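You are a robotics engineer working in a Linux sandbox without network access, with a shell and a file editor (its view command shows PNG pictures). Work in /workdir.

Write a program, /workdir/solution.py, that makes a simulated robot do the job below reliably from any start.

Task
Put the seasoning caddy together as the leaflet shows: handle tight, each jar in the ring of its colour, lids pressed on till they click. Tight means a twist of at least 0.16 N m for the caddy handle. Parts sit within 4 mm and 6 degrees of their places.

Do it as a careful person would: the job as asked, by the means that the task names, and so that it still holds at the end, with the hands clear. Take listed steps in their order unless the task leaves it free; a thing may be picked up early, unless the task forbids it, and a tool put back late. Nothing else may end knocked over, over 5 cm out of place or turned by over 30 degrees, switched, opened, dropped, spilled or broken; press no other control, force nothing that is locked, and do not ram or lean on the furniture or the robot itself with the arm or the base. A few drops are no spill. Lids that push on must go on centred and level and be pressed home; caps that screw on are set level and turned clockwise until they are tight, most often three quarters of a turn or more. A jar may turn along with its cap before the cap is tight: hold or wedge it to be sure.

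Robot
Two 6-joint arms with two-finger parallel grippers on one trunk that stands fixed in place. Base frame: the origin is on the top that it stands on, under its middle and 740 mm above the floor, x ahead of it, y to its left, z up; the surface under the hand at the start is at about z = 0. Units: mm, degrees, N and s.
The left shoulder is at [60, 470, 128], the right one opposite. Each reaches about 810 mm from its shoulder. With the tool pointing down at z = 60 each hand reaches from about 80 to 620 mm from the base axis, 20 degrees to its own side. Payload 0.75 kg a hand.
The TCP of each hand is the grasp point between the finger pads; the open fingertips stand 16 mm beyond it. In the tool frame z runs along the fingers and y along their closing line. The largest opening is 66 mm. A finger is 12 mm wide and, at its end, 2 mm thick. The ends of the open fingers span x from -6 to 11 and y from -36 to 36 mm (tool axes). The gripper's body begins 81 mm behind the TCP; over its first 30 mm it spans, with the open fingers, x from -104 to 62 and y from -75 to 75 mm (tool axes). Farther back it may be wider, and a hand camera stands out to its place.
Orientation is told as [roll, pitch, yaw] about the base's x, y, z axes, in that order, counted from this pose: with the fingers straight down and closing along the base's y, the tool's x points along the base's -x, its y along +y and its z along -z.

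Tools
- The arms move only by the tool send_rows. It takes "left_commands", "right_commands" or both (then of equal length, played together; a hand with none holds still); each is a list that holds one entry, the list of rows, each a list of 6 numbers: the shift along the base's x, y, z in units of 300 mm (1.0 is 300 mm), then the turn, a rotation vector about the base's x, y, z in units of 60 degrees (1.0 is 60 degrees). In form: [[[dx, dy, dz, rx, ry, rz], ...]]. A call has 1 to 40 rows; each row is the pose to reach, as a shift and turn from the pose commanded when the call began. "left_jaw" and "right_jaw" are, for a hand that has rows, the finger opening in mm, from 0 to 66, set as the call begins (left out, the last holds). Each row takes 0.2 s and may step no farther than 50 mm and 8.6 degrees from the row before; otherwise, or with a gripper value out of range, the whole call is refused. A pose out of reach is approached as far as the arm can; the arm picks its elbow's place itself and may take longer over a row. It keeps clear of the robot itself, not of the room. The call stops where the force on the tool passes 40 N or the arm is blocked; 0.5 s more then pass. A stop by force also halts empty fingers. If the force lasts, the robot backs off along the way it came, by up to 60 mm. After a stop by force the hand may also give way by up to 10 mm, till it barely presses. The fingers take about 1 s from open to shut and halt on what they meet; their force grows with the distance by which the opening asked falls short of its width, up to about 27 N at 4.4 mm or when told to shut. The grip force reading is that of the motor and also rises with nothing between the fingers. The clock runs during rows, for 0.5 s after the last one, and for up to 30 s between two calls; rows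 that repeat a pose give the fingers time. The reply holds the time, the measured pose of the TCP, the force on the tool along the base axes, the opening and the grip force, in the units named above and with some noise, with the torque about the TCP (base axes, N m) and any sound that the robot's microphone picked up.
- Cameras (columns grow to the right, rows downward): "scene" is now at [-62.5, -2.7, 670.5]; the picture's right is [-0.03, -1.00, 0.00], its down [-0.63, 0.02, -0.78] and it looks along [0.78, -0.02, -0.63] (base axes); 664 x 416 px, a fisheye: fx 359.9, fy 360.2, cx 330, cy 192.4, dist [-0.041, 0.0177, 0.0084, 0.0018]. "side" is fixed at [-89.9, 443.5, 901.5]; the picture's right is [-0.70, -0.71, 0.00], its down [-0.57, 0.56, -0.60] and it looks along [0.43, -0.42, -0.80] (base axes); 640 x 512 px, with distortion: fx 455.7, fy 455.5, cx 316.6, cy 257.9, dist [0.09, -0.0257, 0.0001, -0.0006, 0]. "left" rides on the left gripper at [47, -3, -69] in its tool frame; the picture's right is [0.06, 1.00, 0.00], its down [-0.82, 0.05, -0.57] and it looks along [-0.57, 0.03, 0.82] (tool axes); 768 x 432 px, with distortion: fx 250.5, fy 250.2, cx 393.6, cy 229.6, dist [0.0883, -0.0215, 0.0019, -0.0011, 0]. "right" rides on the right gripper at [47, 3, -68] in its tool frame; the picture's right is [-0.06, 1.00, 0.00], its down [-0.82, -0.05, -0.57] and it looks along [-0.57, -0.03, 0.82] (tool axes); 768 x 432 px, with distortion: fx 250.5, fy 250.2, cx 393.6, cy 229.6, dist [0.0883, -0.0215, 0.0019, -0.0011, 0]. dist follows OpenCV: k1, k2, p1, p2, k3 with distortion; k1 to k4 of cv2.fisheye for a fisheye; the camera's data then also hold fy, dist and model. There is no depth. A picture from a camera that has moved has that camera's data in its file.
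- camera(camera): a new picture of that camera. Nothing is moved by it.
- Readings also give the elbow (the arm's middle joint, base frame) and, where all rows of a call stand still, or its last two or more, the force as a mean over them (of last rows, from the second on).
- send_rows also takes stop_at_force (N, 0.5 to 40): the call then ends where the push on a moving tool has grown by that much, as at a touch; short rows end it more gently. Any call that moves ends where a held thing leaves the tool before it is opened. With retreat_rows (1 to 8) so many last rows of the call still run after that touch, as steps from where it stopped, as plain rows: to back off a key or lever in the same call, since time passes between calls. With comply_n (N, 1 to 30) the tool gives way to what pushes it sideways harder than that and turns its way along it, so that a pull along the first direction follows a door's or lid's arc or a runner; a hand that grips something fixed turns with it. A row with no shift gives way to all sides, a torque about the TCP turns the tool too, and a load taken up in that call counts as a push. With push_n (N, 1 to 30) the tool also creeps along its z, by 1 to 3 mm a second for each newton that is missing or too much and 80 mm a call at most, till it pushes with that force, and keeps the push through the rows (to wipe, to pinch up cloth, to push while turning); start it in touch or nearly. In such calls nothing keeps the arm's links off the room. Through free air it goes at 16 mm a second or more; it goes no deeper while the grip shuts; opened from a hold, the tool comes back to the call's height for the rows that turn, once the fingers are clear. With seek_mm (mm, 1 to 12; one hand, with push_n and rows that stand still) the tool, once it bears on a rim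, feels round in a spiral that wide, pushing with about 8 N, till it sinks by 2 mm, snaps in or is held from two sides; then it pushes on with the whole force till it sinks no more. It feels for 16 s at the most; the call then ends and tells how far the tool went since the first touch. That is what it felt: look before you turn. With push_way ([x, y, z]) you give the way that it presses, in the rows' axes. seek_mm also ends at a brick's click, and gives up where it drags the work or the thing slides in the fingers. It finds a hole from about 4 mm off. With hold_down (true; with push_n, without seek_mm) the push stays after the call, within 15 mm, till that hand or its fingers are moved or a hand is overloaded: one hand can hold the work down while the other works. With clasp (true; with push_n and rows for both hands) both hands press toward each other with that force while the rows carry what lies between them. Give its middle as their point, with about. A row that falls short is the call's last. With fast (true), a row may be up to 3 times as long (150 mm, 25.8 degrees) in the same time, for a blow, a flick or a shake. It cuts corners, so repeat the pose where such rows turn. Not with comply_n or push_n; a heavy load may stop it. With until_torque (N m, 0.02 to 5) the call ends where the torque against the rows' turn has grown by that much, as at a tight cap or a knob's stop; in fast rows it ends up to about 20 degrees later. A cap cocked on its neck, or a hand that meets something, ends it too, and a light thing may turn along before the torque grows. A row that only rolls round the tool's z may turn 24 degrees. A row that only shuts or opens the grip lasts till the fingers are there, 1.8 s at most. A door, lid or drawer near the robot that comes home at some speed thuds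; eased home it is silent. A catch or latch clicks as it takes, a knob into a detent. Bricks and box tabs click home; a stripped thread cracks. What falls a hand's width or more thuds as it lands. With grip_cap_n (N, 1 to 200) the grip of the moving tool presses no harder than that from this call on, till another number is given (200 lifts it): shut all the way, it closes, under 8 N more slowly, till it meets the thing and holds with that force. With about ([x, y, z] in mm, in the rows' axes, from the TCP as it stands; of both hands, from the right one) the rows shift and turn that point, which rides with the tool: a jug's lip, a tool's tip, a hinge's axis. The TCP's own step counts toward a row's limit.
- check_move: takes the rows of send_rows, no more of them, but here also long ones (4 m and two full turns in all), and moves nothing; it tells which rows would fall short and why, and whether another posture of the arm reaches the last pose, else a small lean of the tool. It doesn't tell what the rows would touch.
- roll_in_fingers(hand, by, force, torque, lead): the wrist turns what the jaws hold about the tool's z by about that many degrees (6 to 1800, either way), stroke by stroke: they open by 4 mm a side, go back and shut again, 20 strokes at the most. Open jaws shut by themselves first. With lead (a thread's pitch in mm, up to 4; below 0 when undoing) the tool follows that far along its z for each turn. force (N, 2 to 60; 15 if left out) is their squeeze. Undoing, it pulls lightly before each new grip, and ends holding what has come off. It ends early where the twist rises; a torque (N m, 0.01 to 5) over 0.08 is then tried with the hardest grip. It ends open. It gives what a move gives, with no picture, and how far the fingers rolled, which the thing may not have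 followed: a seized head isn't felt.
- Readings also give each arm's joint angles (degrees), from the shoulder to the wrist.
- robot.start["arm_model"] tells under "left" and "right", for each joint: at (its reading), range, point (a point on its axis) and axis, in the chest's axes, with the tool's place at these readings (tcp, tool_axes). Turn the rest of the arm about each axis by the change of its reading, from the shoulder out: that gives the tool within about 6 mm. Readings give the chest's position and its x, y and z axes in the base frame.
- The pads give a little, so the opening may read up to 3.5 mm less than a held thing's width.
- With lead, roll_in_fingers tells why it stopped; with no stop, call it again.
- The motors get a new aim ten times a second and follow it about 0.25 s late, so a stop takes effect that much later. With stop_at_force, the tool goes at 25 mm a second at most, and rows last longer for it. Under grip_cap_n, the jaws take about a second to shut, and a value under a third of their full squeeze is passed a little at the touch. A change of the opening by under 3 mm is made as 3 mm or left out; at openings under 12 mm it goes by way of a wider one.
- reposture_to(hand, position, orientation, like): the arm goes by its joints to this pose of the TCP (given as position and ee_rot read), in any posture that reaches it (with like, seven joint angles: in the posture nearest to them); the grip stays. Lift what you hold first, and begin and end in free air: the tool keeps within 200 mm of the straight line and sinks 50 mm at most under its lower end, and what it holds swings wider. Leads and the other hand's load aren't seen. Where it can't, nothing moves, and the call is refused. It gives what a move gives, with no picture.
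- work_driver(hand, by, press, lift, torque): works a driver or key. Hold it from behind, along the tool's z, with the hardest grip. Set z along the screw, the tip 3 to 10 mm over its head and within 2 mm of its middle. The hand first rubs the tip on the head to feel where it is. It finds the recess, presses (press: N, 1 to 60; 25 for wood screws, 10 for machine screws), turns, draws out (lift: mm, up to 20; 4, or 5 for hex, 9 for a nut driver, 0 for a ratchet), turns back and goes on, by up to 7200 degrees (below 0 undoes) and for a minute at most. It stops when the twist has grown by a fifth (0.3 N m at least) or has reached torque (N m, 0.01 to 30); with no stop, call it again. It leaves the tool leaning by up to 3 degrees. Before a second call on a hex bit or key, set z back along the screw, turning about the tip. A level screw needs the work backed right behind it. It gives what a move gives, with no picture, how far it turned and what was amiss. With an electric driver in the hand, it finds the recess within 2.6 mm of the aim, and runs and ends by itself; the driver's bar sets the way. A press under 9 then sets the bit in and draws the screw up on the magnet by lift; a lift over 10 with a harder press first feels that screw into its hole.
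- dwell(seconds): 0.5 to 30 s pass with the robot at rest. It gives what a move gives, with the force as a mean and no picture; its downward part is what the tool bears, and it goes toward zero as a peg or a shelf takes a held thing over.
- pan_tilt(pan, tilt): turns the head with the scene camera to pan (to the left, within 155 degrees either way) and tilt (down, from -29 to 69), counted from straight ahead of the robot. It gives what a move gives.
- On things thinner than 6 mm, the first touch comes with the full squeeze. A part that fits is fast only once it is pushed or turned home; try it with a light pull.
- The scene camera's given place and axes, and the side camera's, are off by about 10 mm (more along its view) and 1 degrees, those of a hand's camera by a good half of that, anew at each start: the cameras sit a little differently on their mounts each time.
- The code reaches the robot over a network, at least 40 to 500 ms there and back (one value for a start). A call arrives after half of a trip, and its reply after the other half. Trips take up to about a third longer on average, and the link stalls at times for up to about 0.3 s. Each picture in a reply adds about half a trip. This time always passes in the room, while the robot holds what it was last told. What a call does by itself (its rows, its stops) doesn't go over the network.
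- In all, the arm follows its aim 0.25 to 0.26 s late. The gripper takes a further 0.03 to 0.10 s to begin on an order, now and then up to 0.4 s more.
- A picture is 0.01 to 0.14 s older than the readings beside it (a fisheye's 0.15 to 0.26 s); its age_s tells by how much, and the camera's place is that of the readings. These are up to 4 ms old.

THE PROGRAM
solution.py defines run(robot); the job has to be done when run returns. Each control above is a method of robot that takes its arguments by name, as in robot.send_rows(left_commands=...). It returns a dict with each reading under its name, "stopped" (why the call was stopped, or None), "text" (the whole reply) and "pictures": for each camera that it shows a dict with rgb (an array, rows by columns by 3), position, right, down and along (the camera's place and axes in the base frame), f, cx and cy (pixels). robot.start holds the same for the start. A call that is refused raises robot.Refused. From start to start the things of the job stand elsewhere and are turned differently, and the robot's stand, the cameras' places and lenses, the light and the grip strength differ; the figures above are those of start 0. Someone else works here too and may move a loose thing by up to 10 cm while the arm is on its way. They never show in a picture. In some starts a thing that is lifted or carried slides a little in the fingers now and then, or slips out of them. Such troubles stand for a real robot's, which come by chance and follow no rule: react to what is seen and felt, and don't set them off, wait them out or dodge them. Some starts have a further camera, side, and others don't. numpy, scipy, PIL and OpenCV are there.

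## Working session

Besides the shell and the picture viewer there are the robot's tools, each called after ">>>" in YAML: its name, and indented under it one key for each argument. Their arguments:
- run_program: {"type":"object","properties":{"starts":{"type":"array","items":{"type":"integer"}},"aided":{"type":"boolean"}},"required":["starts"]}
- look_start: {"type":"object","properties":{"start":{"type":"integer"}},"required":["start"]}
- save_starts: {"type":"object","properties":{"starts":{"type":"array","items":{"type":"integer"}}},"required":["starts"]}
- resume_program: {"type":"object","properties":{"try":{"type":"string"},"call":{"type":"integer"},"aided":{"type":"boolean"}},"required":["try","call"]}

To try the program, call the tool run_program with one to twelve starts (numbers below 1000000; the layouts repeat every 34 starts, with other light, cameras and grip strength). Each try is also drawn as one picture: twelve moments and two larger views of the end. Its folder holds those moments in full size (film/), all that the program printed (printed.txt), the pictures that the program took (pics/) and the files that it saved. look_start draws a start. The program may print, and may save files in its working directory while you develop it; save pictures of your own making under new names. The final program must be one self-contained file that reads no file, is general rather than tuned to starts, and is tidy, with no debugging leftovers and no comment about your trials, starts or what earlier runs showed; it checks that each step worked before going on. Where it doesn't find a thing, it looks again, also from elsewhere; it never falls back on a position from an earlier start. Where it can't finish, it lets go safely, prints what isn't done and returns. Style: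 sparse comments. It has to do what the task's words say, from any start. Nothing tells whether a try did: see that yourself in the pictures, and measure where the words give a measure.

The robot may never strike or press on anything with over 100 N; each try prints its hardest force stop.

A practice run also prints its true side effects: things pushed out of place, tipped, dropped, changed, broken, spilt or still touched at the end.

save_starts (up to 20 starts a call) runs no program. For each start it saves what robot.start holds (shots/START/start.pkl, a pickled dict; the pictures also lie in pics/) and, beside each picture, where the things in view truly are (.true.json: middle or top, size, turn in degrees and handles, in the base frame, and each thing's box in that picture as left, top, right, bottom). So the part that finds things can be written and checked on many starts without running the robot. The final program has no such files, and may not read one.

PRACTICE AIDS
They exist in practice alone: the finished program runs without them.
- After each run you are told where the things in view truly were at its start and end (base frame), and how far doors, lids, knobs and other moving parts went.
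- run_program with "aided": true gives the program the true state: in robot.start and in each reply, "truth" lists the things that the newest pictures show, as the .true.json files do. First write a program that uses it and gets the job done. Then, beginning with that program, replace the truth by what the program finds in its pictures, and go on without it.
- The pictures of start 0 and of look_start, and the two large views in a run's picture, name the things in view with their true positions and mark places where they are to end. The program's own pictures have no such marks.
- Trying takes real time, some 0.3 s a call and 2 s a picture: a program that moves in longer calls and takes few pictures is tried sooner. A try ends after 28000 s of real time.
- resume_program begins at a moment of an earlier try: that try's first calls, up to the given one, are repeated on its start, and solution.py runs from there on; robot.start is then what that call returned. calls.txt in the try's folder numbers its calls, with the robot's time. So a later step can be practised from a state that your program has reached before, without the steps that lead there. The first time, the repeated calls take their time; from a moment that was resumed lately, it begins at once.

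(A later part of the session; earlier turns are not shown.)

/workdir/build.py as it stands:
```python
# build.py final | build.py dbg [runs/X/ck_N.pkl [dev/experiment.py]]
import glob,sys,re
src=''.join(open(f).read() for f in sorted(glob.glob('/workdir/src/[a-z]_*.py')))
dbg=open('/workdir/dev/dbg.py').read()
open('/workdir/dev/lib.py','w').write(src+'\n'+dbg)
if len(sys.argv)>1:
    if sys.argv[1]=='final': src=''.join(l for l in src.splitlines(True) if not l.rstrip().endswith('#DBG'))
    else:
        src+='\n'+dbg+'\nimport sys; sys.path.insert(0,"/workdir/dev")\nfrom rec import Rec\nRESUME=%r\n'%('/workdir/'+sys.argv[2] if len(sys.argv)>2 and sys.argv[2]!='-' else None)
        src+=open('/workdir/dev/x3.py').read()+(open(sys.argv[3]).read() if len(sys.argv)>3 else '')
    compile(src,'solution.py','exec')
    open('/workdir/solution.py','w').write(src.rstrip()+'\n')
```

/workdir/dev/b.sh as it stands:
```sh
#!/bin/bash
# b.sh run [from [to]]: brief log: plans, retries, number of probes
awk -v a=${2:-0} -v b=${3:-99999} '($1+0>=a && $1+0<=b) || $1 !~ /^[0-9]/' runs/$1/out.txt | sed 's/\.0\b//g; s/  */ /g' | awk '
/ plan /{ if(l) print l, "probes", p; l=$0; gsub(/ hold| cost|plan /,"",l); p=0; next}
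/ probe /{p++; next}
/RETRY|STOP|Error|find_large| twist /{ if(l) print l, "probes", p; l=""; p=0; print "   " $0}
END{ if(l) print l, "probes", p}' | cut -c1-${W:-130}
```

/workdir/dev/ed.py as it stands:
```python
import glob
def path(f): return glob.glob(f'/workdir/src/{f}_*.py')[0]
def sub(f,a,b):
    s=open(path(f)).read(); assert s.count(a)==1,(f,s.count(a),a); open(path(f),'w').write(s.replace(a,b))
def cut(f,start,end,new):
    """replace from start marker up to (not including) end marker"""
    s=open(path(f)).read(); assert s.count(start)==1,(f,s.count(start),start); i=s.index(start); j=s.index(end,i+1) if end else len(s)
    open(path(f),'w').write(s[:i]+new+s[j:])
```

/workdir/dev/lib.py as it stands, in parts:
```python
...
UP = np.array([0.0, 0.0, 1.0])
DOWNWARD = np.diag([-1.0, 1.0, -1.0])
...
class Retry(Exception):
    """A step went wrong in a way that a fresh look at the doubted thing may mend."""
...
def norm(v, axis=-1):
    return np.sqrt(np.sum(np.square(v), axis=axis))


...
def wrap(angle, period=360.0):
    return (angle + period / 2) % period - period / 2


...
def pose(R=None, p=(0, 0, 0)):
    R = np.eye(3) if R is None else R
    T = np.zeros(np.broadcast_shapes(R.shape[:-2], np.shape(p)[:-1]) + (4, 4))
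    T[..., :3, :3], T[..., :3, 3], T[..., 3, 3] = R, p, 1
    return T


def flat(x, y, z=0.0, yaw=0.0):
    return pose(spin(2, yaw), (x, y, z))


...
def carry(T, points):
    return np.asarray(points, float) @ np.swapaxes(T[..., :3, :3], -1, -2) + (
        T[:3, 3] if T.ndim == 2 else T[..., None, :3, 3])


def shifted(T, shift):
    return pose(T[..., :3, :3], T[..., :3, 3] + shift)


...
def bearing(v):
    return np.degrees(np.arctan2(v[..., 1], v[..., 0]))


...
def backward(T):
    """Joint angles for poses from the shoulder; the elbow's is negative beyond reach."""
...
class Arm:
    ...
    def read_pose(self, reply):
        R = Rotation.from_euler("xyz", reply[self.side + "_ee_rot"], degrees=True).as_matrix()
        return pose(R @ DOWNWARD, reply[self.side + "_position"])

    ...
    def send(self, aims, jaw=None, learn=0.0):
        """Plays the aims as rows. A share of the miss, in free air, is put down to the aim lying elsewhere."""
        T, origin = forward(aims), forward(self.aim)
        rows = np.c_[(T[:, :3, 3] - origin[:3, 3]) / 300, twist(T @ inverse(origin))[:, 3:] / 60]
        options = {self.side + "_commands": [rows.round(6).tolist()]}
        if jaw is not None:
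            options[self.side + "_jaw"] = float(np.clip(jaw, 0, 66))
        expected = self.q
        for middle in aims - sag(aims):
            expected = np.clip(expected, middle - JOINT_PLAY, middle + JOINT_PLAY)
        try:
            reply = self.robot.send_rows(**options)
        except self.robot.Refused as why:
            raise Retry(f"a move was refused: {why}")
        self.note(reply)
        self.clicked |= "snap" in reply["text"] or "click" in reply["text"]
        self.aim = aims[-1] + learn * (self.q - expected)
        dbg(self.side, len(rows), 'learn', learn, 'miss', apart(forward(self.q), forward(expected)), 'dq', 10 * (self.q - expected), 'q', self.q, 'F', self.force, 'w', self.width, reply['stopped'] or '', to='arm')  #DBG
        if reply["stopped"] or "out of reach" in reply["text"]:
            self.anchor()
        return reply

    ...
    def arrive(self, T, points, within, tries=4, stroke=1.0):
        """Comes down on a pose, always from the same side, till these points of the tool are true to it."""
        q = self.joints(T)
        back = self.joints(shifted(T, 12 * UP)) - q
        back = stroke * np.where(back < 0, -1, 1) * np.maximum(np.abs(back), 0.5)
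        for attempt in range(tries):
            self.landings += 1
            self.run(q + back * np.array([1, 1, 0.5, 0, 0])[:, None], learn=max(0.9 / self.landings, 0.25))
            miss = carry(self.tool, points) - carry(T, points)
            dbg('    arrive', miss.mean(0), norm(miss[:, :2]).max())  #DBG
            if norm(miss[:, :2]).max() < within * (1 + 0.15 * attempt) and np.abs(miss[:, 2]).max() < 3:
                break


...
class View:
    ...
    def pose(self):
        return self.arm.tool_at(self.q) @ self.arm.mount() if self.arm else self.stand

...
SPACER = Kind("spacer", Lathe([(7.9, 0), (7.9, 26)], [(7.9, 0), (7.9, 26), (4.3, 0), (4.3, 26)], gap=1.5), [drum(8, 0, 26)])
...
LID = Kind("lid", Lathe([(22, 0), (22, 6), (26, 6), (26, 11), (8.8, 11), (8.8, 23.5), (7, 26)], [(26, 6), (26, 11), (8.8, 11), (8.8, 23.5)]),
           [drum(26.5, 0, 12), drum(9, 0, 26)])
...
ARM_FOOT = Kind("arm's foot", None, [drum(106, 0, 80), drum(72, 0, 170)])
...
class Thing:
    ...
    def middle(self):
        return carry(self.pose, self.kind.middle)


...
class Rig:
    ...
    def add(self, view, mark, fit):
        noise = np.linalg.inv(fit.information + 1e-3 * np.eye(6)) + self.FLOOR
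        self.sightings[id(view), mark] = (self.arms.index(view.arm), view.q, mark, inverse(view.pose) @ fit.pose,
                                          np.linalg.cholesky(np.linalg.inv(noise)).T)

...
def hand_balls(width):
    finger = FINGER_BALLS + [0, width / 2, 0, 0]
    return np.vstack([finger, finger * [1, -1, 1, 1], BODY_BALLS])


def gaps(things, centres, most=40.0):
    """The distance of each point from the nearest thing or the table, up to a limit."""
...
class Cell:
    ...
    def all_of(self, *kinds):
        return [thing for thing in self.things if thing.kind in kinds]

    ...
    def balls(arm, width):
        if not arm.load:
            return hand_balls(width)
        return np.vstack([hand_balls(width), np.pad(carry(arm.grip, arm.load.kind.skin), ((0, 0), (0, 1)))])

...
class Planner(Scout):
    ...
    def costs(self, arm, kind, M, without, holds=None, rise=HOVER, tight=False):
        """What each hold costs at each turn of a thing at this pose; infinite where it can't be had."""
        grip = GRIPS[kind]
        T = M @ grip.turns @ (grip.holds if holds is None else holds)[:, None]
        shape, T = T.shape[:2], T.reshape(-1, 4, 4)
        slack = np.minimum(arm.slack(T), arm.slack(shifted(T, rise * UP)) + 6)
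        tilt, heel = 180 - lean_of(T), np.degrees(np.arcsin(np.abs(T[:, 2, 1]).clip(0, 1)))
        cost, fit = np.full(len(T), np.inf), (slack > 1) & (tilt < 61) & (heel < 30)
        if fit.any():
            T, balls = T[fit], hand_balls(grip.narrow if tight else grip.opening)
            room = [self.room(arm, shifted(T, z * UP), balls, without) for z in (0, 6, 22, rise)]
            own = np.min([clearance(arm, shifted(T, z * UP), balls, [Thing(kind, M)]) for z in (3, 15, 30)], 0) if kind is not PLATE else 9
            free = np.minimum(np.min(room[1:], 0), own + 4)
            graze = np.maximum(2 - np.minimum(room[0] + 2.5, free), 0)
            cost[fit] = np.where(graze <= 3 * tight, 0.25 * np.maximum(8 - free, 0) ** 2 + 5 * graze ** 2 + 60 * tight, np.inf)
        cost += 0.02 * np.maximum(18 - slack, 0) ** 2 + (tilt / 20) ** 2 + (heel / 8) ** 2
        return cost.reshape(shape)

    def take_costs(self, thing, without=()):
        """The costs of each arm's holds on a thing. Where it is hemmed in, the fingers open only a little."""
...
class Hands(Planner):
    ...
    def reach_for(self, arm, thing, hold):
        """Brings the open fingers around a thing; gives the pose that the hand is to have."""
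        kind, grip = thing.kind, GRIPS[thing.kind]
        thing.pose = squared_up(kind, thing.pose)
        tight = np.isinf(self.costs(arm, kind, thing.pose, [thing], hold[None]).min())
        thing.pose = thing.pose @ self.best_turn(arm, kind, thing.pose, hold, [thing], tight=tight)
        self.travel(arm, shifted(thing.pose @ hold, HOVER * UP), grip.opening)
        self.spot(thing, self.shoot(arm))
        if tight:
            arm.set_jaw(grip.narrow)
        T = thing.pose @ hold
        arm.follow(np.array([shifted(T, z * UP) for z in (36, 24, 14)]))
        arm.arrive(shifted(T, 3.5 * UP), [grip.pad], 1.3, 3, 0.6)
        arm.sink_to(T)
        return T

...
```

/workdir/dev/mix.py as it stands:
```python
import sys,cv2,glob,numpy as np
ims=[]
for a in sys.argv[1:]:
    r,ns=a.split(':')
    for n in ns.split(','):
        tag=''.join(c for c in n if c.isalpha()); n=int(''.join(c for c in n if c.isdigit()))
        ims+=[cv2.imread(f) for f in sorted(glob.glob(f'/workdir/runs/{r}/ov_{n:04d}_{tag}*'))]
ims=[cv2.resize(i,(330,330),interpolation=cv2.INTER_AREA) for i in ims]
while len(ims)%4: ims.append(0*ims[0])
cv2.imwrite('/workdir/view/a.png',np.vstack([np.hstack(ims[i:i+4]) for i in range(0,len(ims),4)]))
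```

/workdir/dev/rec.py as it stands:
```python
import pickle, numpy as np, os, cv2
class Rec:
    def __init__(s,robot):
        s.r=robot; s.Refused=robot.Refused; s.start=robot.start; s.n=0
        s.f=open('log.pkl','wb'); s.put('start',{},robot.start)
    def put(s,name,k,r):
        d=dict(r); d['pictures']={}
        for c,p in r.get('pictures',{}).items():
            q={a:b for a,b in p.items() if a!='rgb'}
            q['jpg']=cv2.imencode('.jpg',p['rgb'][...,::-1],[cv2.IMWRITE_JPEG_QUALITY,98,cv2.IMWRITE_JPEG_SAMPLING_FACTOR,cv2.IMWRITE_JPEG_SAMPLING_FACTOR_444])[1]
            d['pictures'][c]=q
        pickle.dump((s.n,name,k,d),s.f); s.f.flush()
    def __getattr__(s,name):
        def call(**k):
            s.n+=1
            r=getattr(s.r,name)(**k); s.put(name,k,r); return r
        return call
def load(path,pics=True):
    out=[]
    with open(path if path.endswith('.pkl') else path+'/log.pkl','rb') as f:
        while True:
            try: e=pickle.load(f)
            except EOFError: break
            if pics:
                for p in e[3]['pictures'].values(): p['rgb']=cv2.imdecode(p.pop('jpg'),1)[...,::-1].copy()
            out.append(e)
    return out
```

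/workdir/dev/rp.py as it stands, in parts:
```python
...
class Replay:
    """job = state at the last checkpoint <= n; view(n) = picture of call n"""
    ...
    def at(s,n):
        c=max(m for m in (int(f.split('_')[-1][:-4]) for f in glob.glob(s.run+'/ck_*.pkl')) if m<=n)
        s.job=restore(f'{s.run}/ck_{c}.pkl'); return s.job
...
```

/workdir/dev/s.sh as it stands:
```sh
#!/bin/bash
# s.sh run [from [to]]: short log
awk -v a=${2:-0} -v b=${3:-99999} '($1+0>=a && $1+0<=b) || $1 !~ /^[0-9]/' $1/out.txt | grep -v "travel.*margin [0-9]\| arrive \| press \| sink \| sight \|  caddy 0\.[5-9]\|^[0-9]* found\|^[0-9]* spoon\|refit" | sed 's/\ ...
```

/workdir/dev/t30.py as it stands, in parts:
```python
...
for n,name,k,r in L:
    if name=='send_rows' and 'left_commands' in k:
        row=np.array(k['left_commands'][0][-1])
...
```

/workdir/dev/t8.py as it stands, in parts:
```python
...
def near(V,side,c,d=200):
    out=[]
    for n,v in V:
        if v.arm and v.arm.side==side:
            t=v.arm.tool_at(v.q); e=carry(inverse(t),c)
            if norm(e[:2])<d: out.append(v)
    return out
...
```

```bash
cd /workdir && W=170 dev/s.sh runs/032_start58 170 226 | grep -v sink | head -50; echo; W=170 dev/s.sh runs/032_start58 581 612 | head -30; W=170 dev/s.sh runs/032_start59 546 575 | head -30
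```

```text
170 spot spacer 0.65 [-0.7 0 0.1 0 0 0] T[0.2 0.9 0.8] tilt 0/0
170 DONE spacer [-0.7 0 0.1] 348.10 273.20
170 plan spacer [187 262 6.7] 92.09 left hold 18 cost 10.03 0.01 0.00 to [172 -37.5 18.7] 0.00 True
172 spot spacer 0.72 [0.6 -0.3 -0.1 0 -0.9 0.3] T[-1.3 -0.1 -1.5] tilt 89/90
176 closed 14.70 [-0.4 1.2 -1.2 -0.4 0.3 -0.1]
177 RETRY the hand was stopped: stopped in row 5 (left hand): the held thing left the tool; the commanded pose is now the measured one
179 RETRY the spacer has slipped out of the fingers
188 plan spacer [161 288 7.4] 91.36 left hold 19 cost 11.23 1.00 0.00 to [172 -37.5 18.7] 0.00 True
190 spot spacer 0.70 [0.6 -0.1 0 1.6 -0.3 -0.3] T[-1.3 0.3 -1] tilt 90/90
196 closed 14.70 [-0.5 -0.2 -0.1 -0.3 0.2 0.1]
198 RETRY the hand was stopped: stopped in row 1 (left hand): the held thing left the tool; the commanded pose is now the measured one
200 RETRY the spacer has slipped out of the fingers
209 plan spacer [146 234 7.4] 90.65 right hold 15 cost 11.98 2.00 0.00 to [172 -37.5 18.7] 0.00 True
212 spot spacer 0.90 [0.5 0.7 0.4 0.3 -0.1 -0.2] T[-1.4 1 -0.2] tilt 90/90
217 closed 14.40 [1 4.4 -1.2 0 0.1 -0.4]
220 load 14.40 0.91 43 [0.6 0.5 -2.1 0 0.4 -0.2] 0.91 41 [0.7 0 0.8 0.7 10.4 2.7] T[0.3 0.5 1.2] tilt 1/179

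581 plan lid [205 -448 19.7] 23.10 right hold 1 cost 2.09 0.12 0.00 to [295 -156 80.8] 0.00 True
583 spot lid 0.72 [0.2 0 0.5 0.1 1.5 0.3] T[-5.6 -290 -70.7] tilt 22/0
589 RETRY the fingers missed the lid
598 plan lid [205 -448 20] 22.21 right hold 0 cost 3.40 1.15 0.00 to [295 -156 80.8] 0.00 True
600 spot lid 0.71 [0.2 0.1 0.2 0.5 0.8 1.7] T[-5.6 -290 -70.7] tilt 21/0
605 closed 17.10 [0.5 -0.4 1.2 -0.2 0.2 0.1]
608 load 17.10 0.80 51 [0.2 0 0 -0.4 0.3 -2.1] 0.85 52 [0.8 0.4 0.5 0.1 -2.8 0.2] T[83.1 3.7 28.8] tilt 1/0
546 plan lid [196 -383 19.7] 22.54 right hold 2 cost 0.73 0.00 0.00 to [241 -62.5 80.8] 0.00 True
548 spot lid 0.75 [-0.6 0.7 0.8 0.5 0.9 1.5] T[-126 -406 -70.4] tilt 22/0
554 RETRY the fingers missed the lid
563 plan lid [195 -383 20] 21.49 right hold 1 cost 2.27 1.00 0.00 to [241 -62.5 80.8] 0.00 True
565 spot lid 0.73 [0 0.2 0.7 0.6 0.7 1.8] T[-125 -406 -70.2] tilt 21/0
569 closed 17.40 [0.5 -0.3 0.6 0.1 0.1 -0.5]
572 load 17.40 0.78 52 [-0.4 0 0.2 -0.1 -3 -0.2] 0.81 60 [-1.1 0 -0.5 0 0.6 0] T[-79.5 -85 29.9] tilt 3/0
```

```bash
cd /workdir && awk '$1>=582 && $1<=591' runs/032_start58/arm.txt | cut -c1-210; echo; awk '$1>=600 && $1<=607' runs/032_start58/arm.txt | cut -c1-210; echo; awk '$1>=549 && $1<=556' runs/032_start59/arm.txt | cut -c1-210; echo;  awk '$1>=173 && $1<=180' runs/032_start58/arm.txt | cut -c1-210;  awk '$1>=191 && $1<=200' runs/032_start58/arm.txt | cut -c1-210; python3 dev/mix.py 032_start58:583s,600s,172s,190s 032_start59:548s,565s
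```

```text
582 right 25 learn 1.00 miss [0.5 2.1 0.5 -0.4 -0.4 0] dq [15.1 -3.4 0.4 -5.1 -3.2 16.6] q [0.9 -38.1 151 6.8 66.2 15.5] F [2.8 0.4 2.4] w 40.20 
584 right 3 learn 1.00 miss [-2.1 -0.4 1.2 0.1 0.5 0.2] dq [-2.2 -3.0 -0.9 -0.4 9.1 -3.2] q [-1.0 -31.4 154 8.0 58.3 11.9] F [0.7 1.2 2.1] w 40.20 
585 right 5 learn 0.90 miss [-1.0 -1.0 9.3 0.1 0.4 0.3] dq [-4.6 -15.9 -12.1 -2.7 32.4 -2.0] q [-1.2 -30.8 155 8.0 57.4 11.6] F [0.4 2.1 2.9] w 40.20 
586 right 5 learn 0.90 miss [-1.1 -1.0 9.1 0.1 0.4 0.3] dq [-4.6 -15.8 -11.7 -2.6 31.9 -2.1] q [-1.2 -30.8 155 8.0 57.4 11.6] F [0.7 1.9 2.2] w 40.20 
587 right 5 learn 0.90 miss [-1.2 -1.1 9.0 0.1 0.5 0.3] dq [-5.3 -15.0 -11.9 -2.4 32.3 -3.0] q [-1.3 -30.7 155 8.0 57.4 11.5] F [0.6 0.3 2.4] w 40.20 
588 right 4 learn 0.00 miss [-1.3 -1.1 12.4 0.1 0.5 0.2] dq [-5.4 -22.0 -15.8 -3.4 43.0 0] q [-1.3 -30.8 155 8.0 57.4 11.6] F [0.8 0.7 2.4] w 40.20 
589 right 1 learn 0.00 miss [-0.2 -0.2 0.2 -0.1 0 -0.2] dq [0.5 -0.9 0 -1.2 0.8 3.2] q [-1.2 -30.8 155 7.9 57.5 11.9] F [0.6 -0.2 3.3] w 0.00 
590 right 1 learn 0.00 miss [0.1 0 0 0 0 0] dq [0 0.3 -0.2 0 -0.1 0] q [-1.2 -30.8 155 7.9 57.5 11.9] F [3.0 0.6 1.7] w 0.00 
591 right 1 learn 0.00 miss [-0.5 0 -0.2 0.1 0.2 0] dq [-0.8 0.8 0 0.5 1.2 -1.0] q [-1.3 -30.7 155 8.0 57.6 11.8] F [-0.2 -0.2 -0.2] w 30.00 

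601 right 3 learn 1.00 miss [1.3 0.3 1.0 0.1 -0.2 -0.1] dq [-0.3 -0.2 -2.4 0.8 0.8 0.5] q [6.0 -23.0 149 2.6 62.5 6.7] F [0.7 -0.7 2.0] w 39.90 
602 right 5 learn 0.90 miss [-1.3 -0.4 -0.6 0 0.1 0.3] dq [-0.7 -0.6 2.1 -0.3 0.1 -3.9] q [5.9 -21.3 151 2.6 59.4 6.2] F [0.4 0 2.2] w 39.90 
603 right 5 learn 0.45 miss [0.7 -1.0 0 -0.1 0.1 -0.3] dq [-3.4 2.4 -1.8 -0.7 0.9 0.6] q [5.7 -21.0 151 2.5 59.5 6.7] F [1.1 -0.6 2.0] w 39.90 
604 right 2 learn 0.00 miss [0.3 -0.2 -0.1 -0.1 0.2 0] dq [0.3 2.1 -1.3 -1.1 0.8 1.5] q [5.8 -20.3 151 2.5 58.5 6.8] F [1.6 0 2.3] w 39.90 
605 right 1 learn 0.00 miss [-0.5 0.4 -0.5 0.2 0 0.1] dq [-0.9 0.2 1.2 2.1 -1.2 -3.1] q [5.7 -20.3 151 2.8 58.3 6.3] F [2.8 -0.7 1.2] w 17.10 
606 right 5 learn 1.00 miss [1.0 -0.3 0.5 0 -0.4 -0.3] dq [-1.4 -2.2 -0.2 0.1 -2.1 1.9] q [5.6 -28.2 145 2.6 71.7 6.9] F [-0.8 -0.3 -3.8] w 17.10 
607 right 14 learn 1.00 miss [-0.3 2.0 0.4 -0.1 0 0.1] dq [2.2 3.4 -6.3 0.1 3.5 2.0] q [48.1 29.4 70.8 10.2 109 20.2] F [-6.6 -5.7 -1.5] w 17.10 

549 right 3 learn 1.00 miss [1.6 0.8 3.4 -0.2 0.2 -0.2] dq [-0.5 2.0 -8.9 -0.4 10.2 1.5] q [36.1 -32.5 154 -2.5 55.5 42.4] F [0.4 -0.1 2.5] w 40.50 
550 right 5 learn 0.90 miss [1.4 1.1 13.6 -0.2 0.3 -0.2] dq [-0.1 -16.5 -22.0 1.9 41.7 -0.9] q [36.1 -32.5 154 -2.5 55.4 42.5] F [0.6 -0.2 2.5] w 40.50 
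551 right 5 learn 0.90 miss [1.3 1.0 13.5 -0.2 0.3 -0.2] dq [-0.2 -16.7 -21.6 1.9 41.6 -1.0] q [36.1 -32.5 154 -2.5 55.4 42.5] F [-0.5 -0.2 2.4] w 40.50 
552 right 5 learn 0.90 miss [1.2 0.9 13.4 -0.2 0.3 -0.2] dq [-0.3 -16.9 -21.3 1.9 41.5 -1.1] q [36.1 -32.5 154 -2.5 55.4 42.5] F [1.0 -0.1 2.2] w 40.50 
553 right 5 learn 0.00 miss [1.2 0.8 16.8 -0.2 0.3 -0.1] dq [-0.4 -23.1 -25.8 1.9 52.7 -2.3] q [36.0 -32.4 154 -2.6 55.4 42.5] F [-0.5 -0.3 1.7] w 40.50 
554 right 1 learn 0.00 miss [0.2 -0.6 -0.1 -0.1 -0.1 -0.1] dq [-0.4 -0.4 0.5 -1.8 -0.2 1.6] q [36.0 -32.5 154 -2.8 55.4 42.6] F [1.7 -0.2 1.0] w 0.00 
555 right 1 learn 0.00 miss [1.0 0.8 -0.5 0.1 -0.1 0] dq [0.1 3.0 -0.5 0 -3.9 0.2] q [36.0 -32.2 154 -2.8 55.0 42.7] F [0 0.4 2.0] w 0.00 
556 right 1 learn 0.00 miss [-0.1 0.1 -0.4 0.1 -0.1 0] dq [0.4 -0.6 1.2 -0.1 -1.8 0.5] q [36.1 -32.2 154 -2.8 55.1 42.7] F [-0.6 -0.7 -1.0] w 30.00 

173 left 3 learn 1.00 miss [0 0 1.3 0.2 -0.1 0] dq [-0.5 -2.0 -1.4 -3.3 3.4 5.3] q [-96.7 -2.8 152 58.8 51.9 40.9] F [0.6 -1.7 2.7] w 36.30 
174 left 5 learn 0.90 miss [-0.4 0.2 0.1 0 -0.3 -0.2] dq [-3.4 1.0 1.0 2.5 2.2 -3.5] q [-97.0 0.2 153 61.5 50.3 36.6] F [-0.1 -1.8 3.3] w 36.30 
175 left 2 learn 0.00 miss [0.2 0.5 0.5 -0.3 -0.2 0.5] dq [-1.2 0.2 -0.2 -1.3 3.3 -5.7] q [-97.0 1.0 153 61.8 49.9 35.2] F [-2.0 0.2 6.1] w 36.30 
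176 left 1 learn 0.00 miss [-0.2 -0.6 0.6 0 -0.3 -0.3] dq [-2.9 0.2 0.1 2.6 2.4 -1.1] q [-97.2 1.0 153 62.2 49.8 35.1] F [-0.4 -1.1 3.6] w 14.70 
177 left 5 learn 1.00 miss [-1.1 -2.4 0.9 -0.6 0.3 0.2] dq [-0.6 -0.1 -4.0 -2.4 -0.8 -1.8] q [-97.2 -11.0 150 53.2 57.5 50.2] F [0 1.2 -0.6] w 0.00 stopped in row 5 (left hand): the held thing left the tool; th
178 left 29 learn 1.00 miss [0.7 0.6 -0.1 0.2 -0.4 -0.2] dq [0.3 -0.7 -0.9 6.7 -0.7 -2.5] q [-57.7 10.1 127 -68.8 40.5 117] F [0.6 -2.1 2.6] w 0.00 
180 left 1 learn 0.00 miss [-0.2 0.2 -0.6 0.1 -0.2 -0.2] dq [-0.6 0.6 -0.5 3.1 -0.3 -0.6] q [-57.8 10.1 127 -68.5 40.5 117] F [-2.3 1.8 -0.7] w 0.00 
191 left 3 learn 1.00 miss [-1.1 0.7 -0.2 -0.2 0.1 -0.4] dq [-2.5 -3.0 3.9 0.3 -3.3 1.3] q [-76.8 11.3 127 14.7 76.1 17.7] F [0.1 -1.3 2.2] w 36.00 
192 left 5 learn 0.90 miss [0.1 1.5 -0.3 0.4 0.1 0.3] dq [1.7 1.8 0.4 -0.7 2.0 -0.2] q [-76.4 13.4 127 14.7 74.7 17.0] F [0.4 -0.9 1.4] w 36.00 
193 left 5 learn 0.45 miss [-0.3 -1.5 0.6 -0.3 0.1 0.1] dq [-0.2 -1.1 -1.9 -1.8 -0.1 0.8] q [-76.6 13.1 127 14.6 74.4 17.1] F [1.4 -0.7 2.8] w 36.00 
194 left 5 learn 0.30 miss [-0.5 -0.6 0.1 -0.1 -0.2 0] dq [-2.2 0 -0.4 0.5 -0.1 -2.9] q [-76.8 13.2 127 14.8 74.4 16.8] F [1.5 -0.8 2.7] w 36.00 
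195 left 2 learn 0.00 miss [0.2 -0.5 -0.2 0.1 0 0] dq [0.2 1.4 -1.5 0.1 0.7 0] q [-76.7 13.9 127 14.8 73.9 16.8] F [-1.3 -2.3 4.3] w 36.00 
196 left 1 learn 0.00 miss [0.4 -0.3 0.3 0 -0.1 -0.1] dq [-0.6 -0.1 -0.5 1.6 0.4 -0.4] q [-76.8 13.9 127 15.0 73.8 16.7] F [0.4 -1.3 4.5] w 14.70 
197 left 5 learn 1.00 miss [-0.7 -2.1 -0.2 -0.2 0.2 0] dq [-0.8 2.0 -3.5 -2.5 0.1 0.6] q [-76.9 6.8 124 14.3 83.2 19.4] F [-0.8 1.4 -3.3] w 11.70 
198 left 21 learn 1.00 miss [-22.4 307 -36.2 80.3 -39.9 24.1] dq [-170 -196 301 758 252 -868] q [-76.9 6.2 124 14.3 84.1 19.6] F [-1.2 1.6 0] w 0.00 stopped in row 1 (left hand): the held thing left the tool; t
199 left 22 learn 1.00 miss [-0.1 0.7 -0.6 0 0.3 0.3] dq [1.2 -0.2 0.4 -3.4 -0.9 0.4] q [-96.6 12.3 123 43.7 58.0 55.7] F [0.4 -1.2 3.2] w 0.00 
```

View /workdir/view/a.png

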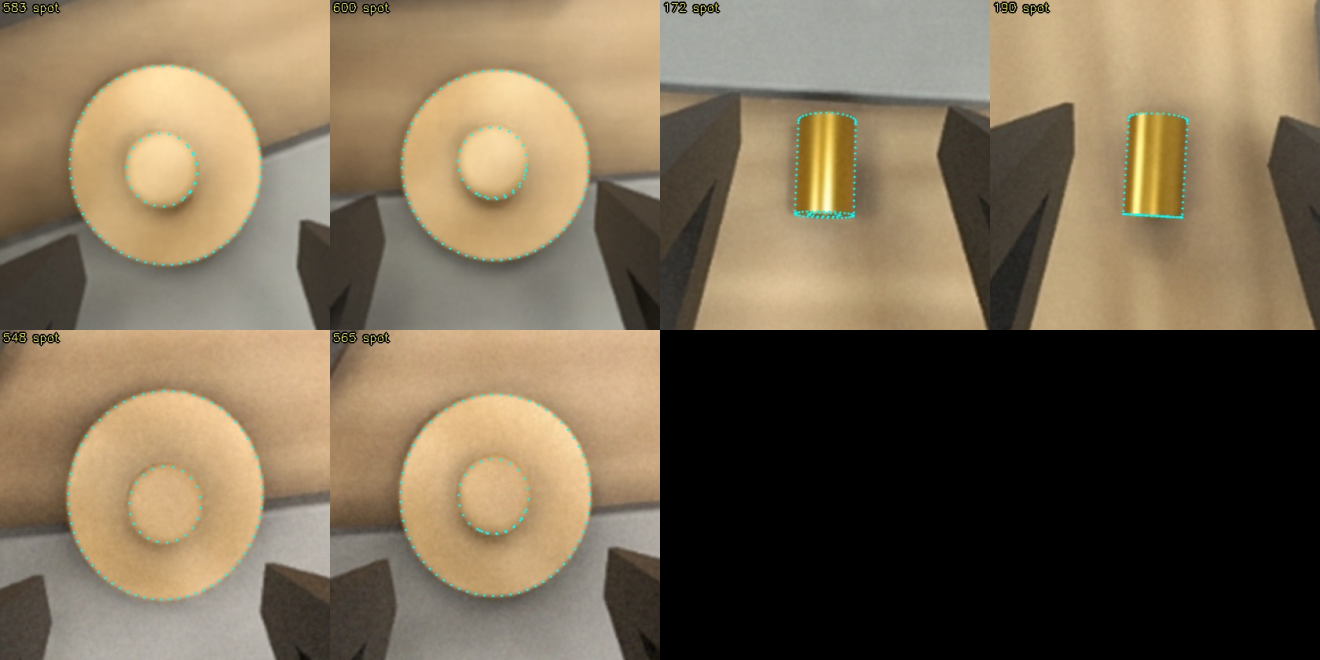

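```bash
cd /workdir && cat > dev/t93.py <<'E'
from rp import *
import glob
# poses at which the robot held itself back
for run in sorted(glob.glob('runs/02[3-9]_*')+glob.glob('runs/03[02]_*')):
    try: L=load(run,False)
    except Exception as e: continue
    j=None; last=-9
    for m,name,k,r in L:
        if name=='send_rows' and 'out of reach' in r.get('text',''):
            side='left' if 'left_commands' in k else 'right'
            if m-last>3:
                t=r['text']; i=t.find('out of reach')
                R=Rotation.from_euler("xyz", r[side + "_ee_rot"], degrees=True).as_matrix()
                sh=np.array([60,470 if side=='left' else -470,128.]); T=pose(R@DOWNWARD,r[side+'_position'])
                q=backward(shifted(T,-sh))
                b=hand_balls(r[side+'_width'])
                g=gaps([Thing(ARM_FOOT,flat(*sh[:2]))],carry(T,b[:,:3])+[0,0,0],90.)-b[:,3]
                g=np.where(carry(T,b[:,:3])[:,2]-b[:,3]<=g+1e-6,99,g)
                print(run[5:],m,side,q.round(),'foot',g.min().round(),b[g.argmin()].round(),t[max(i-60,0):i+110].replace('\n',' '))
            last=m
E
python3 dev/t93.py | cut -c1-330
```

```text
026_start2 764 right [  6. -27. 153.   3.  53. -53.] foot 10.0 [  9.  39. -52.  16.] 53.4, -53.1] right_elbow: [-22.0, -479.2, 423.2] right hand out of reach, approached as far as the arm can: row 1 (row 1: the arm would meet the robot's body; short by 3.
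026_start2 801 right [ 47. -35. 155.  -7.  54.  56.] foot 6.0 [ 14. -60. -98.  21.]  53.6, 55.4] right_elbow: [-24.1, -559.9, 407.9] right hand out of reach, approached as far as the arm can: row 3 (row 3: the arm would meet the robot's body; short by 8.
026_start2 819 right [ 37. -28. 154.   2.  51.  37.] foot 14.0 [  9. -39. -52.  16.]  51.2, 36.7] right_elbow: [-10.2, -523.0, 421.1] right hand out of reach, approached as far as the arm can: row 5 (row 5: the arm would meet the robot's body; short by 3.
026_start31 528 right [ 57. -26. 155.  -4.  53.  23.] foot 16.0 [ 52.   0. -78.  17.] , 53.0, 23.2] right_elbow: [17.0, -534.9, 423.9] right hand out of reach, approached as far as the arm can: row 1 (row 1: the arm would meet the robot's body; short by 5.
026_start8 135 left [-22. -28. 150.   2.  66.  21.] foot 11.0 [  9. -29. -20.   8.] 3, 66.2, -20.8] left_elbow: [-20.0, 502.1, 422.1] left hand out of reach, approached as far as the arm can: row 2 (row 2: the arm would meet the robot's body; short by 5.
026_start8 150 left [-25. -25. 142.   4.  80.  18.] foot 14.0 [  8. -19.  15.   1.] .1, 79.7, -18.2] left_elbow: [-5.0, 500.1, 424.9] left hand out of reach, approached as far as the arm can: row 10 (row 10: the arm would meet the robot's body; short by 
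026_start8 631 right [ 36. -15. 149.   6.  58.  31.] foot 16.0 [  9. -39. -52.  16.] , 58.4, 30.7] right_elbow: [42.9, -481.8, 432.9] right hand out of reach, approached as far as the arm can: row 1 (row 1: the arm would meet the robot's body; short by 4.
029_start13 540 right [  25.  -27.  152.    2.   55. -123.] foot 10.0 [-11.  35. -35.  12.] 5.0, -123.4] right_elbow: [-18.0, -506.1, 421.9] right hand out of reach, approached as far as the arm can: row 4 (row 4: the arm would meet the robot's body; short by 5.
029_start14 158 left [-14. -25. 143.  -2.  83.  -4.] foot 6.0 [ 8. 19. 15.  1.]  2.2, 82.9, 3.9] left_elbow: [-9.0, 487.2, 425.0] left hand out of reach, approached as far as the arm can: row 15 (row 15: the arm would meet the robot's body; short by 
029_start14 181 left [-14. -23. 143.  -2.  82.  -4.] foot 5.0 [ 8. 19. 15.  1.]  2.2, 82.0, 4.2] left_elbow: [-1.9, 486.0, 427.0] left hand out of reach, approached as far as the arm can: row 2 (row 2: the arm would meet the robot's body; short by 7.
029_start6 460 right [-43. -33. 150.  -2.  63. -40.] foot 14.0 [ 8. 40. -8.  5.] 62.8, -40.3] right_elbow: [-22.0, -394.2, 413.0] right hand out of reach, approached as far as the arm can: row 3 (row 3: the arm would meet the robot's body; short by 4.
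029_start6 540 right [ 50. -33. 157. -15.  50.  62.] foot 10.0 [ 14. -60. -98.  21.]  49.8, 61.7] right_elbow: [-12.0, -557.0, 411.9] right hand out of reach, approached as far as the arm can: row 3 (row 3: the arm would meet the robot's body; short by 5.
032_start57 148 left [-55. -24. 153.  -3.  57. -14.] foot 13.0 [  9.  37. -52.  16.] 2.7, 56.7, 13.7] left_elbow: [21.1, 526.9, 426.0] left hand out of reach, approached as far as the arm can: row 3 (row 3: the arm would meet the robot's body; short by 5.
032_start58 585 right [ -1. -31. 155.   8.  57.  12.] foot 8.0 [  9. -35. -35.  12.]  57.4, 11.5] right_elbow: [-42.0, -467.9, 416.0] right hand out of reach, approached as far as the arm can: row 1 (row 1: the arm would meet the robot's body; short by 3.
032_start59 549 right [ 36. -33. 154.  -3.  55.  42.] foot 10.0 [  9. -35. -35.  12.]  55.4, 42.3] right_elbow: [-30.0, -535.0, 413.2] right hand out of reach, approached as far as the arm can: row 3 (row 3: the arm would meet the robot's body; short by 3.
```

```bash
cd /workdir; cat > dev/t93.py <<'E'
from rp import *
import glob,pickle
stuck,okay=[],[]
for run in sorted(glob.glob('runs/02[3-9]_*')+glob.glob('runs/03[02]_*')):
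    try: L=load(run,False)
    except Exception as e: continue
    for m,name,k,r in L:
        if name=='send_rows' and 'text' in r:
            side='left' if 'left_commands' in k else 'right'
            R=Rotation.from_euler("xyz", r[side + "_ee_rot"], degrees=True).as_matrix()
            sh=np.array([60,470 if side=='left' else -470,128.]); T=shifted(pose(R@DOWNWARD,r[side+'_position']),-sh*[1,1,0])
            n=len(k[side+'_commands'][0])
            if 'out of reach' in r['text']:
                t=r['text'][r['text'].find('out of reach'):]
                if f'row {n}' in t or f'-{n}' in t or f' {n} (' in t: stuck.append((run,m,T,r[side+'_width'],t[:200]))
            elif norm(T[:2,3])<200: okay.append((run,m,T,r[side+'_width']))
pickle.dump((stuck,okay),open('/tmp/foot.pkl','wb'))
print(len(stuck),len(okay))
for run,m,T,w,t in stuck:
    P=carry(T,np.array([16,0,-40,-80,-120])[:,None]*UP)
    print(run[5:],m,round(w),np.c_[norm(P[:,:2]),P[:,2]].round().astype(int).tolist(), round(wrap(bearing(T[:3,0])-bearing(T[:3,3]))), t[45:130].replace('\n',' '))
print()
okay.sort(key=lambda e:norm(e[2][:2,3])+max(e[2][2,3]-100,0))
seen=set()
for run,m,T,w in okay:
    if (run,m//15) in seen: continue
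    seen.add((run,m//15))
    P=carry(T,np.array([16,0,-40,-80,-120])[:,None]*UP)
    print(run[5:],m,round(w),np.c_[norm(P[:,:2]),P[:,2]].round().astype(int).tolist(), round(wrap(bearing(T[:3,0])-bearing(T[:3,3]))))
    if len(seen)>20: break
E
python3 dev/t93.py | cut -c1-200
```

```text
16 758
026_start2 801 40 [[162, 44], [160, 60], [155, 99], [150, 139], [145, 178]] 136 n: row 3 (row 3: the arm would meet the robot's body; short by 8.0 mm and 0.0 degrees
026_start2 819 40 [[165, 29], [164, 44], [162, 84], [160, 124], [158, 164]] 140 n: row 5 (row 5: the arm would meet the robot's body; short by 3.0 mm and 0.0 degrees
026_start8 135 36 [[137, 48], [139, 64], [145, 104], [151, 143], [156, 183]] 155 n: row 2 (row 2: the arm would meet the robot's body; short by 5.0 mm and 0.0 degrees
029_start13 540 40 [[163, 36], [163, 52], [163, 91], [162, 131], [162, 171]] -60 n: row 4 (row 4: the arm would meet the robot's body; short by 5.0 mm and 1.0 degrees
029_start13 541 40 [[162, 34], [162, 50], [162, 90], [162, 130], [162, 170]] -59 n: row 3 (row 3: the arm would meet the robot's body; short by 6.0 mm and 1.0 degrees
029_start13 542 40 [[164, 34], [163, 50], [163, 90], [163, 130], [162, 170]] -60 n: row 3 (row 3: the arm would meet the robot's body; short by 5.0 mm and 1.0 degrees
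029_start14 158 36 [[117, 83], [123, 98], [137, 135], [151, 173], [165, 210]] -172 n: row 15 (row 15: the arm would meet the robot's body; short by 21.0 mm and 1.0 degr
029_start14 160 36 [[117, 83], [122, 98], [136, 135], [151, 173], [165, 210]] -172 n: row 1 (row 1: the arm would meet the robot's body; short by 41.0 mm and 2.0 degree
029_start14 181 36 [[120, 79], [125, 94], [140, 131], [154, 169], [169, 206]] -172 n: row 2 (row 2: the arm would meet the robot's body; short by 7.0 mm and 2.0 degrees
029_start14 183 36 [[120, 79], [125, 94], [140, 131], [154, 168], [169, 205]] -172 n: row 1 (row 1: the arm would meet the robot's body; short by 34.0 mm and 8.0 degree
029_start6 460 66 [[156, 61], [156, 77], [156, 117], [156, 157], [156, 197]] -137 n: row 3 (row 3: the arm would meet the robot's body; short by 4.0 mm and 0.0 degrees
032_start57 151 36 [[143, 21], [144, 37], [148, 77], [152, 117], [156, 156]] -162 n: row 1 (row 1: the arm would meet the robot's body; short by 8.0 mm and 1.0 degrees
032_start58 585 40 [[145, 35], [145, 51], [145, 90], [145, 130], [146, 170]] 155 n: row 1 (row 1: the arm would meet the robot's body; short by 3.0 mm and 1.0 degrees
032_start58 586 40 [[145, 35], [145, 50], [145, 90], [145, 130], [145, 170]] 155 n: row 1 (row 1: the arm would meet the robot's body; short by 6.0 mm and 1.0 degrees
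032_start58 587 40 [[145, 34], [145, 50], [145, 90], [145, 130], [146, 169]] 155 n: row 1 (row 1: the arm would meet the robot's body; short by 6.0 mm and 1.0 degrees
032_start59 549 40 [[155, 40], [154, 56], [152, 96], [150, 136], [148, 175]] 142 n: row 3 (row 3: the arm would meet the robot's body; short by 3.0 mm and 0.0 degrees

029_start14 167 30 [[116, 82], [122, 97], [136, 134], [150, 171], [165, 209]] -172
029_start14 203 14 [[118, 8], [124, 23], [139, 60], [153, 97], [168, 134]] -172
029_start14 190 30 [[118, 79], [124, 93], [139, 131], [153, 168], [168, 205]] -172
025_start4 155 36 [[122, 54], [131, 67], [153, 100], [176, 133], [199, 165]] -163
026_start4 211 36 [[123, 54], [131, 68], [154, 100], [176, 133], [198, 166]] -164
026_start8 143 30 [[134, 85], [136, 100], [142, 140], [148, 179], [155, 219]] 155
026_start8 133 36 [[135, 74], [137, 90], [143, 130], [149, 169], [154, 209]] 154
024_start8 114 36 [[136, 72], [138, 88], [144, 128], [150, 167], [157, 206]] -162
026_start8 152 36 [[134, 30], [138, 46], [149, 84], [160, 122], [171, 161]] 155
025_start8 131 36 [[137, 72], [139, 88], [145, 127], [151, 166], [158, 206]] -161
025_start8 136 15 [[138, 20], [140, 36], [146, 75], [152, 115], [158, 154]] -162
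029_start7 148 36 [[137, 9], [140, 25], [149, 64], [157, 103], [166, 142]] -163
029_start7 150 15 [[137, 6], [140, 22], [149, 61], [158, 100], [167, 139]] -163
024_start8 120 15 [[139, 73], [141, 89], [147, 129], [152, 168], [158, 208]] -161
032_start57 153 15 [[140, 69], [142, 85], [146, 125], [150, 164], [154, 204]] -162
032_start58 592 30 [[142, 74], [142, 90], [142, 130], [143, 170], [144, 209]] 155
032_start57 145 36 [[141, 64], [143, 80], [147, 119], [151, 159], [155, 199]] -161
032_start58 584 40 [[144, 37], [144, 53], [144, 93], [144, 132], [145, 172]] 155
032_start58 602 40 [[144, 25], [146, 40], [153, 80], [159, 119], [165, 159]] 169
026_start31 530 17 [[147, 68], [147, 84], [148, 124], [150, 164], [151, 203]] 163
032_start59 547 40 [[148, 72], [147, 88], [145, 128], [143, 168], [141, 208]] 141
```

```bash
cd /workdir && cat > dev/e24.py <<'E'
from ed import *
sub('j',"""+ 5 * graze ** 2 + 60 * tight, np.inf)
""","""+ 5 * graze ** 2 + 60 * tight, np.inf)
            raised = np.maximum(carry(T, balls[:, :3]), [-1e4, -1e4, 40])  # the robot shuns its own feet by a wide margin
            cost[fit] += 0.06 * np.maximum(20 - np.min(gaps(self.all_of(ARM_FOOT), raised, 60.0) - balls[:, 3], 1), 0) ** 2
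""")
sub('b','''till these points of the tool are true to it."""''','''till these points of the tool are true to it; tells whether it got near."""''')
sub('b',"""            if norm(miss[:, :2]).max() < within * (1 + 0.15 * attempt) and np.abs(miss[:, 2]).max() < 3:
                break
""","""            there = norm(miss[:, :2]).max() < within * (1 + 0.15 * attempt) and np.abs(miss[:, 2]).max() < 3
            if there or miss[:, 2].min() > 3 and self.force[2] > 12:
                break
        return np.abs(miss).max() < 5
""")
sub('j',"""        arm.arrive(shifted(T, 3.5 * UP), [grip.pad], 1.3, 3, 0.6)
""","""        if not arm.arrive(shifted(T, 3.5 * UP), [grip.pad], 1.3, 3, 0.6):
            raise Retry("the fingers don't get around the " + thing.name, thing)
""")
E
python3 dev/e24.py && python3 build.py && cat > dev/t94.py <<'E'
import glob,re
for f in sorted(glob.glob('runs/02[6-9]_*/out.txt')+glob.glob('runs/03*/out.txt')):
    L=open(f).read().splitlines(); A={int(l.split()[0]):l for l in open(f.replace('out.txt','arm.txt'))}
    for a,b in zip(L,L[1:]):
        if ' arrive ' in a:
            v=[float(x) for x in re.findall(r'\[(.*?)\]',a)[0].split()]; n=int(a.split()[0])
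            F=float(re.findall(r'F \[(.*?)\]',A[n])[0].split()[2])
            if ' arrive ' not in b and max(map(abs,v))>3.5 or (v[2]>2.5 and F>9): print(f[5:-8],a.strip(),'F',F,'|',b.strip()[:60])
E
python3 dev/t94.py | cut -c1-170; cat > dev/t95.py <<'E'
from rp import *
for run,n,kind in (('032_start58',581,LID),('032_start59',546,LID),('029_start14',156,SPACER),('026_start8',133,SPACER)):
    r=Replay(run); j=r.at(n)
    for t in j.all_of(kind):
        if min(norm(t.middle[:2]-a.shoulder[:2]) for a in j.arms)<175: print(run,t.middle.round(),j.take_costs(t).min(0).round(1))
E
python3 dev/t95.py; dev/b.sh 029_start14 140 230
```

```text
026_start2 804     arrive [0.1 -0.1 17.6] 0.19 F 2.3 | 806 RETRY the fingers missed the lid
026_start31 177     arrive [4.0 1.5 4.5] 4.27 F 14.1 | 178     arrive [5.8 0.5 4.9] 5.81
026_start31 178     arrive [5.8 0.5 4.9] 5.81 F 33.7 | 179     arrive [4.7 0.5 4.3] 4.73
026_start31 179     arrive [4.7 0.5 4.3] 4.73 F 35.9 | 180 RETRY the hand was stopped: stopped in row 2 (left hand)
026_start4 455     arrive [0.2 -0.1 6.5] 0.23 F 0.5 | 457   closed 52.20 [0.4 0.2 -6.3 -0.3 0.5 -0.1]
026_start8 138     arrive [0.1 0.5 22.6] 0.47 F 2.0 | 140 RETRY the fingers missed the spacer
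029_start13 101     arrive [-0.2 -0.9 -4.8] 0.88 F 1.3 | 102     sink 36.50 34.10 [3.3 -5.0 -0.6] [-0.3 -1.2]
029_start13 542     arrive [0.5 -0.5 4.0] 0.76 F 1.4 | 544   closed 16.30 [0.4 1.0 -6.7 -0.2 -0.1 0.2]
029_start14 163     arrive [-2.6 -0.5 70.3] 2.70 F 2.2 | 165 RETRY the fingers missed the spacer
029_start14 186     arrive [-0.1 -1.5 66.3] 1.47 F 0.1 | 188 RETRY the fingers missed the spacer
029_start15 103     arrive [-1.0 1.3 -6.1] 1.60 F -1.2 | 104     sink 36.50 30.59 [4.5 -8.1 0.1] [-0.8 1.2]
029_start15 126     arrive [-1.1 0.8 -5.3] 1.35 F -0.2 | 127     sink 36.50 34.94 [3.8 -14.0 0.5] [-1.0 0.2]
029_start16 140     arrive [-0.2 0.3 4.3] 0.33 F 2.6 | 141     sink 36.50 40.31 [0.3 -5.5 -0.3] [-0.2 0.3]
029_start16 168     arrive [-0.8 0.4 -3.9] 0.90 F 1.8 | 169     sink 36.50 34.83 [-0.6 -0.5 -0.5] [-0.8 0.9]
029_start6 463     arrive [-0.9 1.0 13.3] 1.36 F 2.6 | 465   closed 51.20 [0.4 0.7 -16.4 0.1 -0.1 -0.3]
029_start6 542     arrive [0 -0.3 7.7] 0.34 F 1.7 | 544 RETRY the fingers missed the lid
032_start51 255     arrive [-1.8 0 -3.7] 1.82 F -0.2 | 256     sink 36.50 33.23 [4.8 -9.7 0] [-0.8 0.6]
032_start51 270     arrive [0.9 -0.2 3.6] 0.92 F 1.8 | 272   closed 14.40 [-0.6 -0.4 -1.3 0.1 0 -0.1]
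032_start53 94     arrive [-1.0 0.9 4.2] 1.30 F 1.5 | 96   closed 14.80 [1.9 -0.3 -1.7 -0.3 0.3 -0.2]
032_start53 671     arrive [0.9 0.1 5.5] 0.92 F 2.8 | 673   closed 6.10 [2.1 -0.5 -1.6 0.2 0.3 0.3]
032_start53 721     arrive [0.1 1.4 4.4] 1.44 F 2.8 | 723   closed 6.30 [-0.8 0.3 -2.3 0.2 -0.5 0]
032_start55 142     arrive [-0.4 1.3 -4.3] 1.36 F -1.1 | 143     sink 36.50 36.97 [0.6 -2.2 2.4] [0.2 -0.7]
032_start57 150     arrive [1.8 -0.2 6.5] 1.77 F 2.1 | 152   closed 14.80 [1.0 1.4 -9.5 -0.1 0 -0.8]
032_start58 587     arrive [-1.3 -1.2 9.0] 1.80 F 2.4 | 589 RETRY the fingers missed the lid
032_start59 94     arrive [0.8 -1.3 6.2] 1.55 F 1.1 | 95     sink 36.50 39.11 [5.7 -11.9 0.2] [0.1 -0.6]
032_start59 552     arrive [1.4 0.5 13.4] 1.50 F 2.2 | 554 RETRY the fingers missed the lid
032_start58 [ 205. -448.   20.] [ 0.4 12.4  inf  inf  inf  inf  inf  inf  inf]
032_start59 [ 196. -383.   20.] [ 0.1  0.6  4.8 16.7  inf  inf  inf  inf 28.2]
029_start14 [171. 441.  13.] [23.4 22.   inf  inf  inf  inf  inf  inf  inf  inf  inf  inf  inf  inf
  inf  inf 24.8  inf  inf  inf  inf  inf  inf  inf  inf]
029_start14 [133. 340.  13.] [ 2.2  1.3  0.6  1.7  8.4 27.3 15.8  6.   3.8  inf  inf  inf  inf  inf
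  inf 17.7  3.5  6.1  7.2 10.2  inf  inf  inf  inf  inf]
026_start8 [193. 429.  23.] [ 2.2  1.3  0.6  1.8 19.   inf  inf 18.5 11.4  inf  inf  inf  inf  inf
  inf  inf  8.4 11.9  inf  inf  inf  inf  inf  inf  inf]
026_start8 [204. 530.   6.] [ inf  inf  inf  inf  inf  inf  inf  inf  inf  inf  inf 14.7  7.1  5.5
  8.5  inf  inf  inf  inf 14.8  3.5  3.9  9.7 22.1  inf]
157 spacer [171 441 13.1] 0.00 left 1 7.67 5.96 0.00 to [216 49.9 17.3] 0.00 True probes 0
   165 RETRY the fingers missed the spacer
174 spacer [171 441 12.8] 0.01 left 0 10.70 7.77 0.00 to [216 49.9 17.3] 0.00 True probes 0
   177 RETRY the hand was stopped: stopped in row 1 (left hand): the arm was blocked (hand on the robot's body); the commanded pos
180 spacer [172 440 13] 0.00 left 2 10.93 8.91 0.00 to [216 49.9 17.3] 0.00 True probes 0
   188 RETRY the fingers missed the spacer
197 spacer [171 440 12.9] 0.01 left 1 13.91 10.71 0.00 to [216 49.9 17.3] 0.00 True probes 1
219 plate [304 205 23] 0.00 left 49 0.00 0.00 0.00 to [295 -30.3 50.1] 0.00 True probes 0
```

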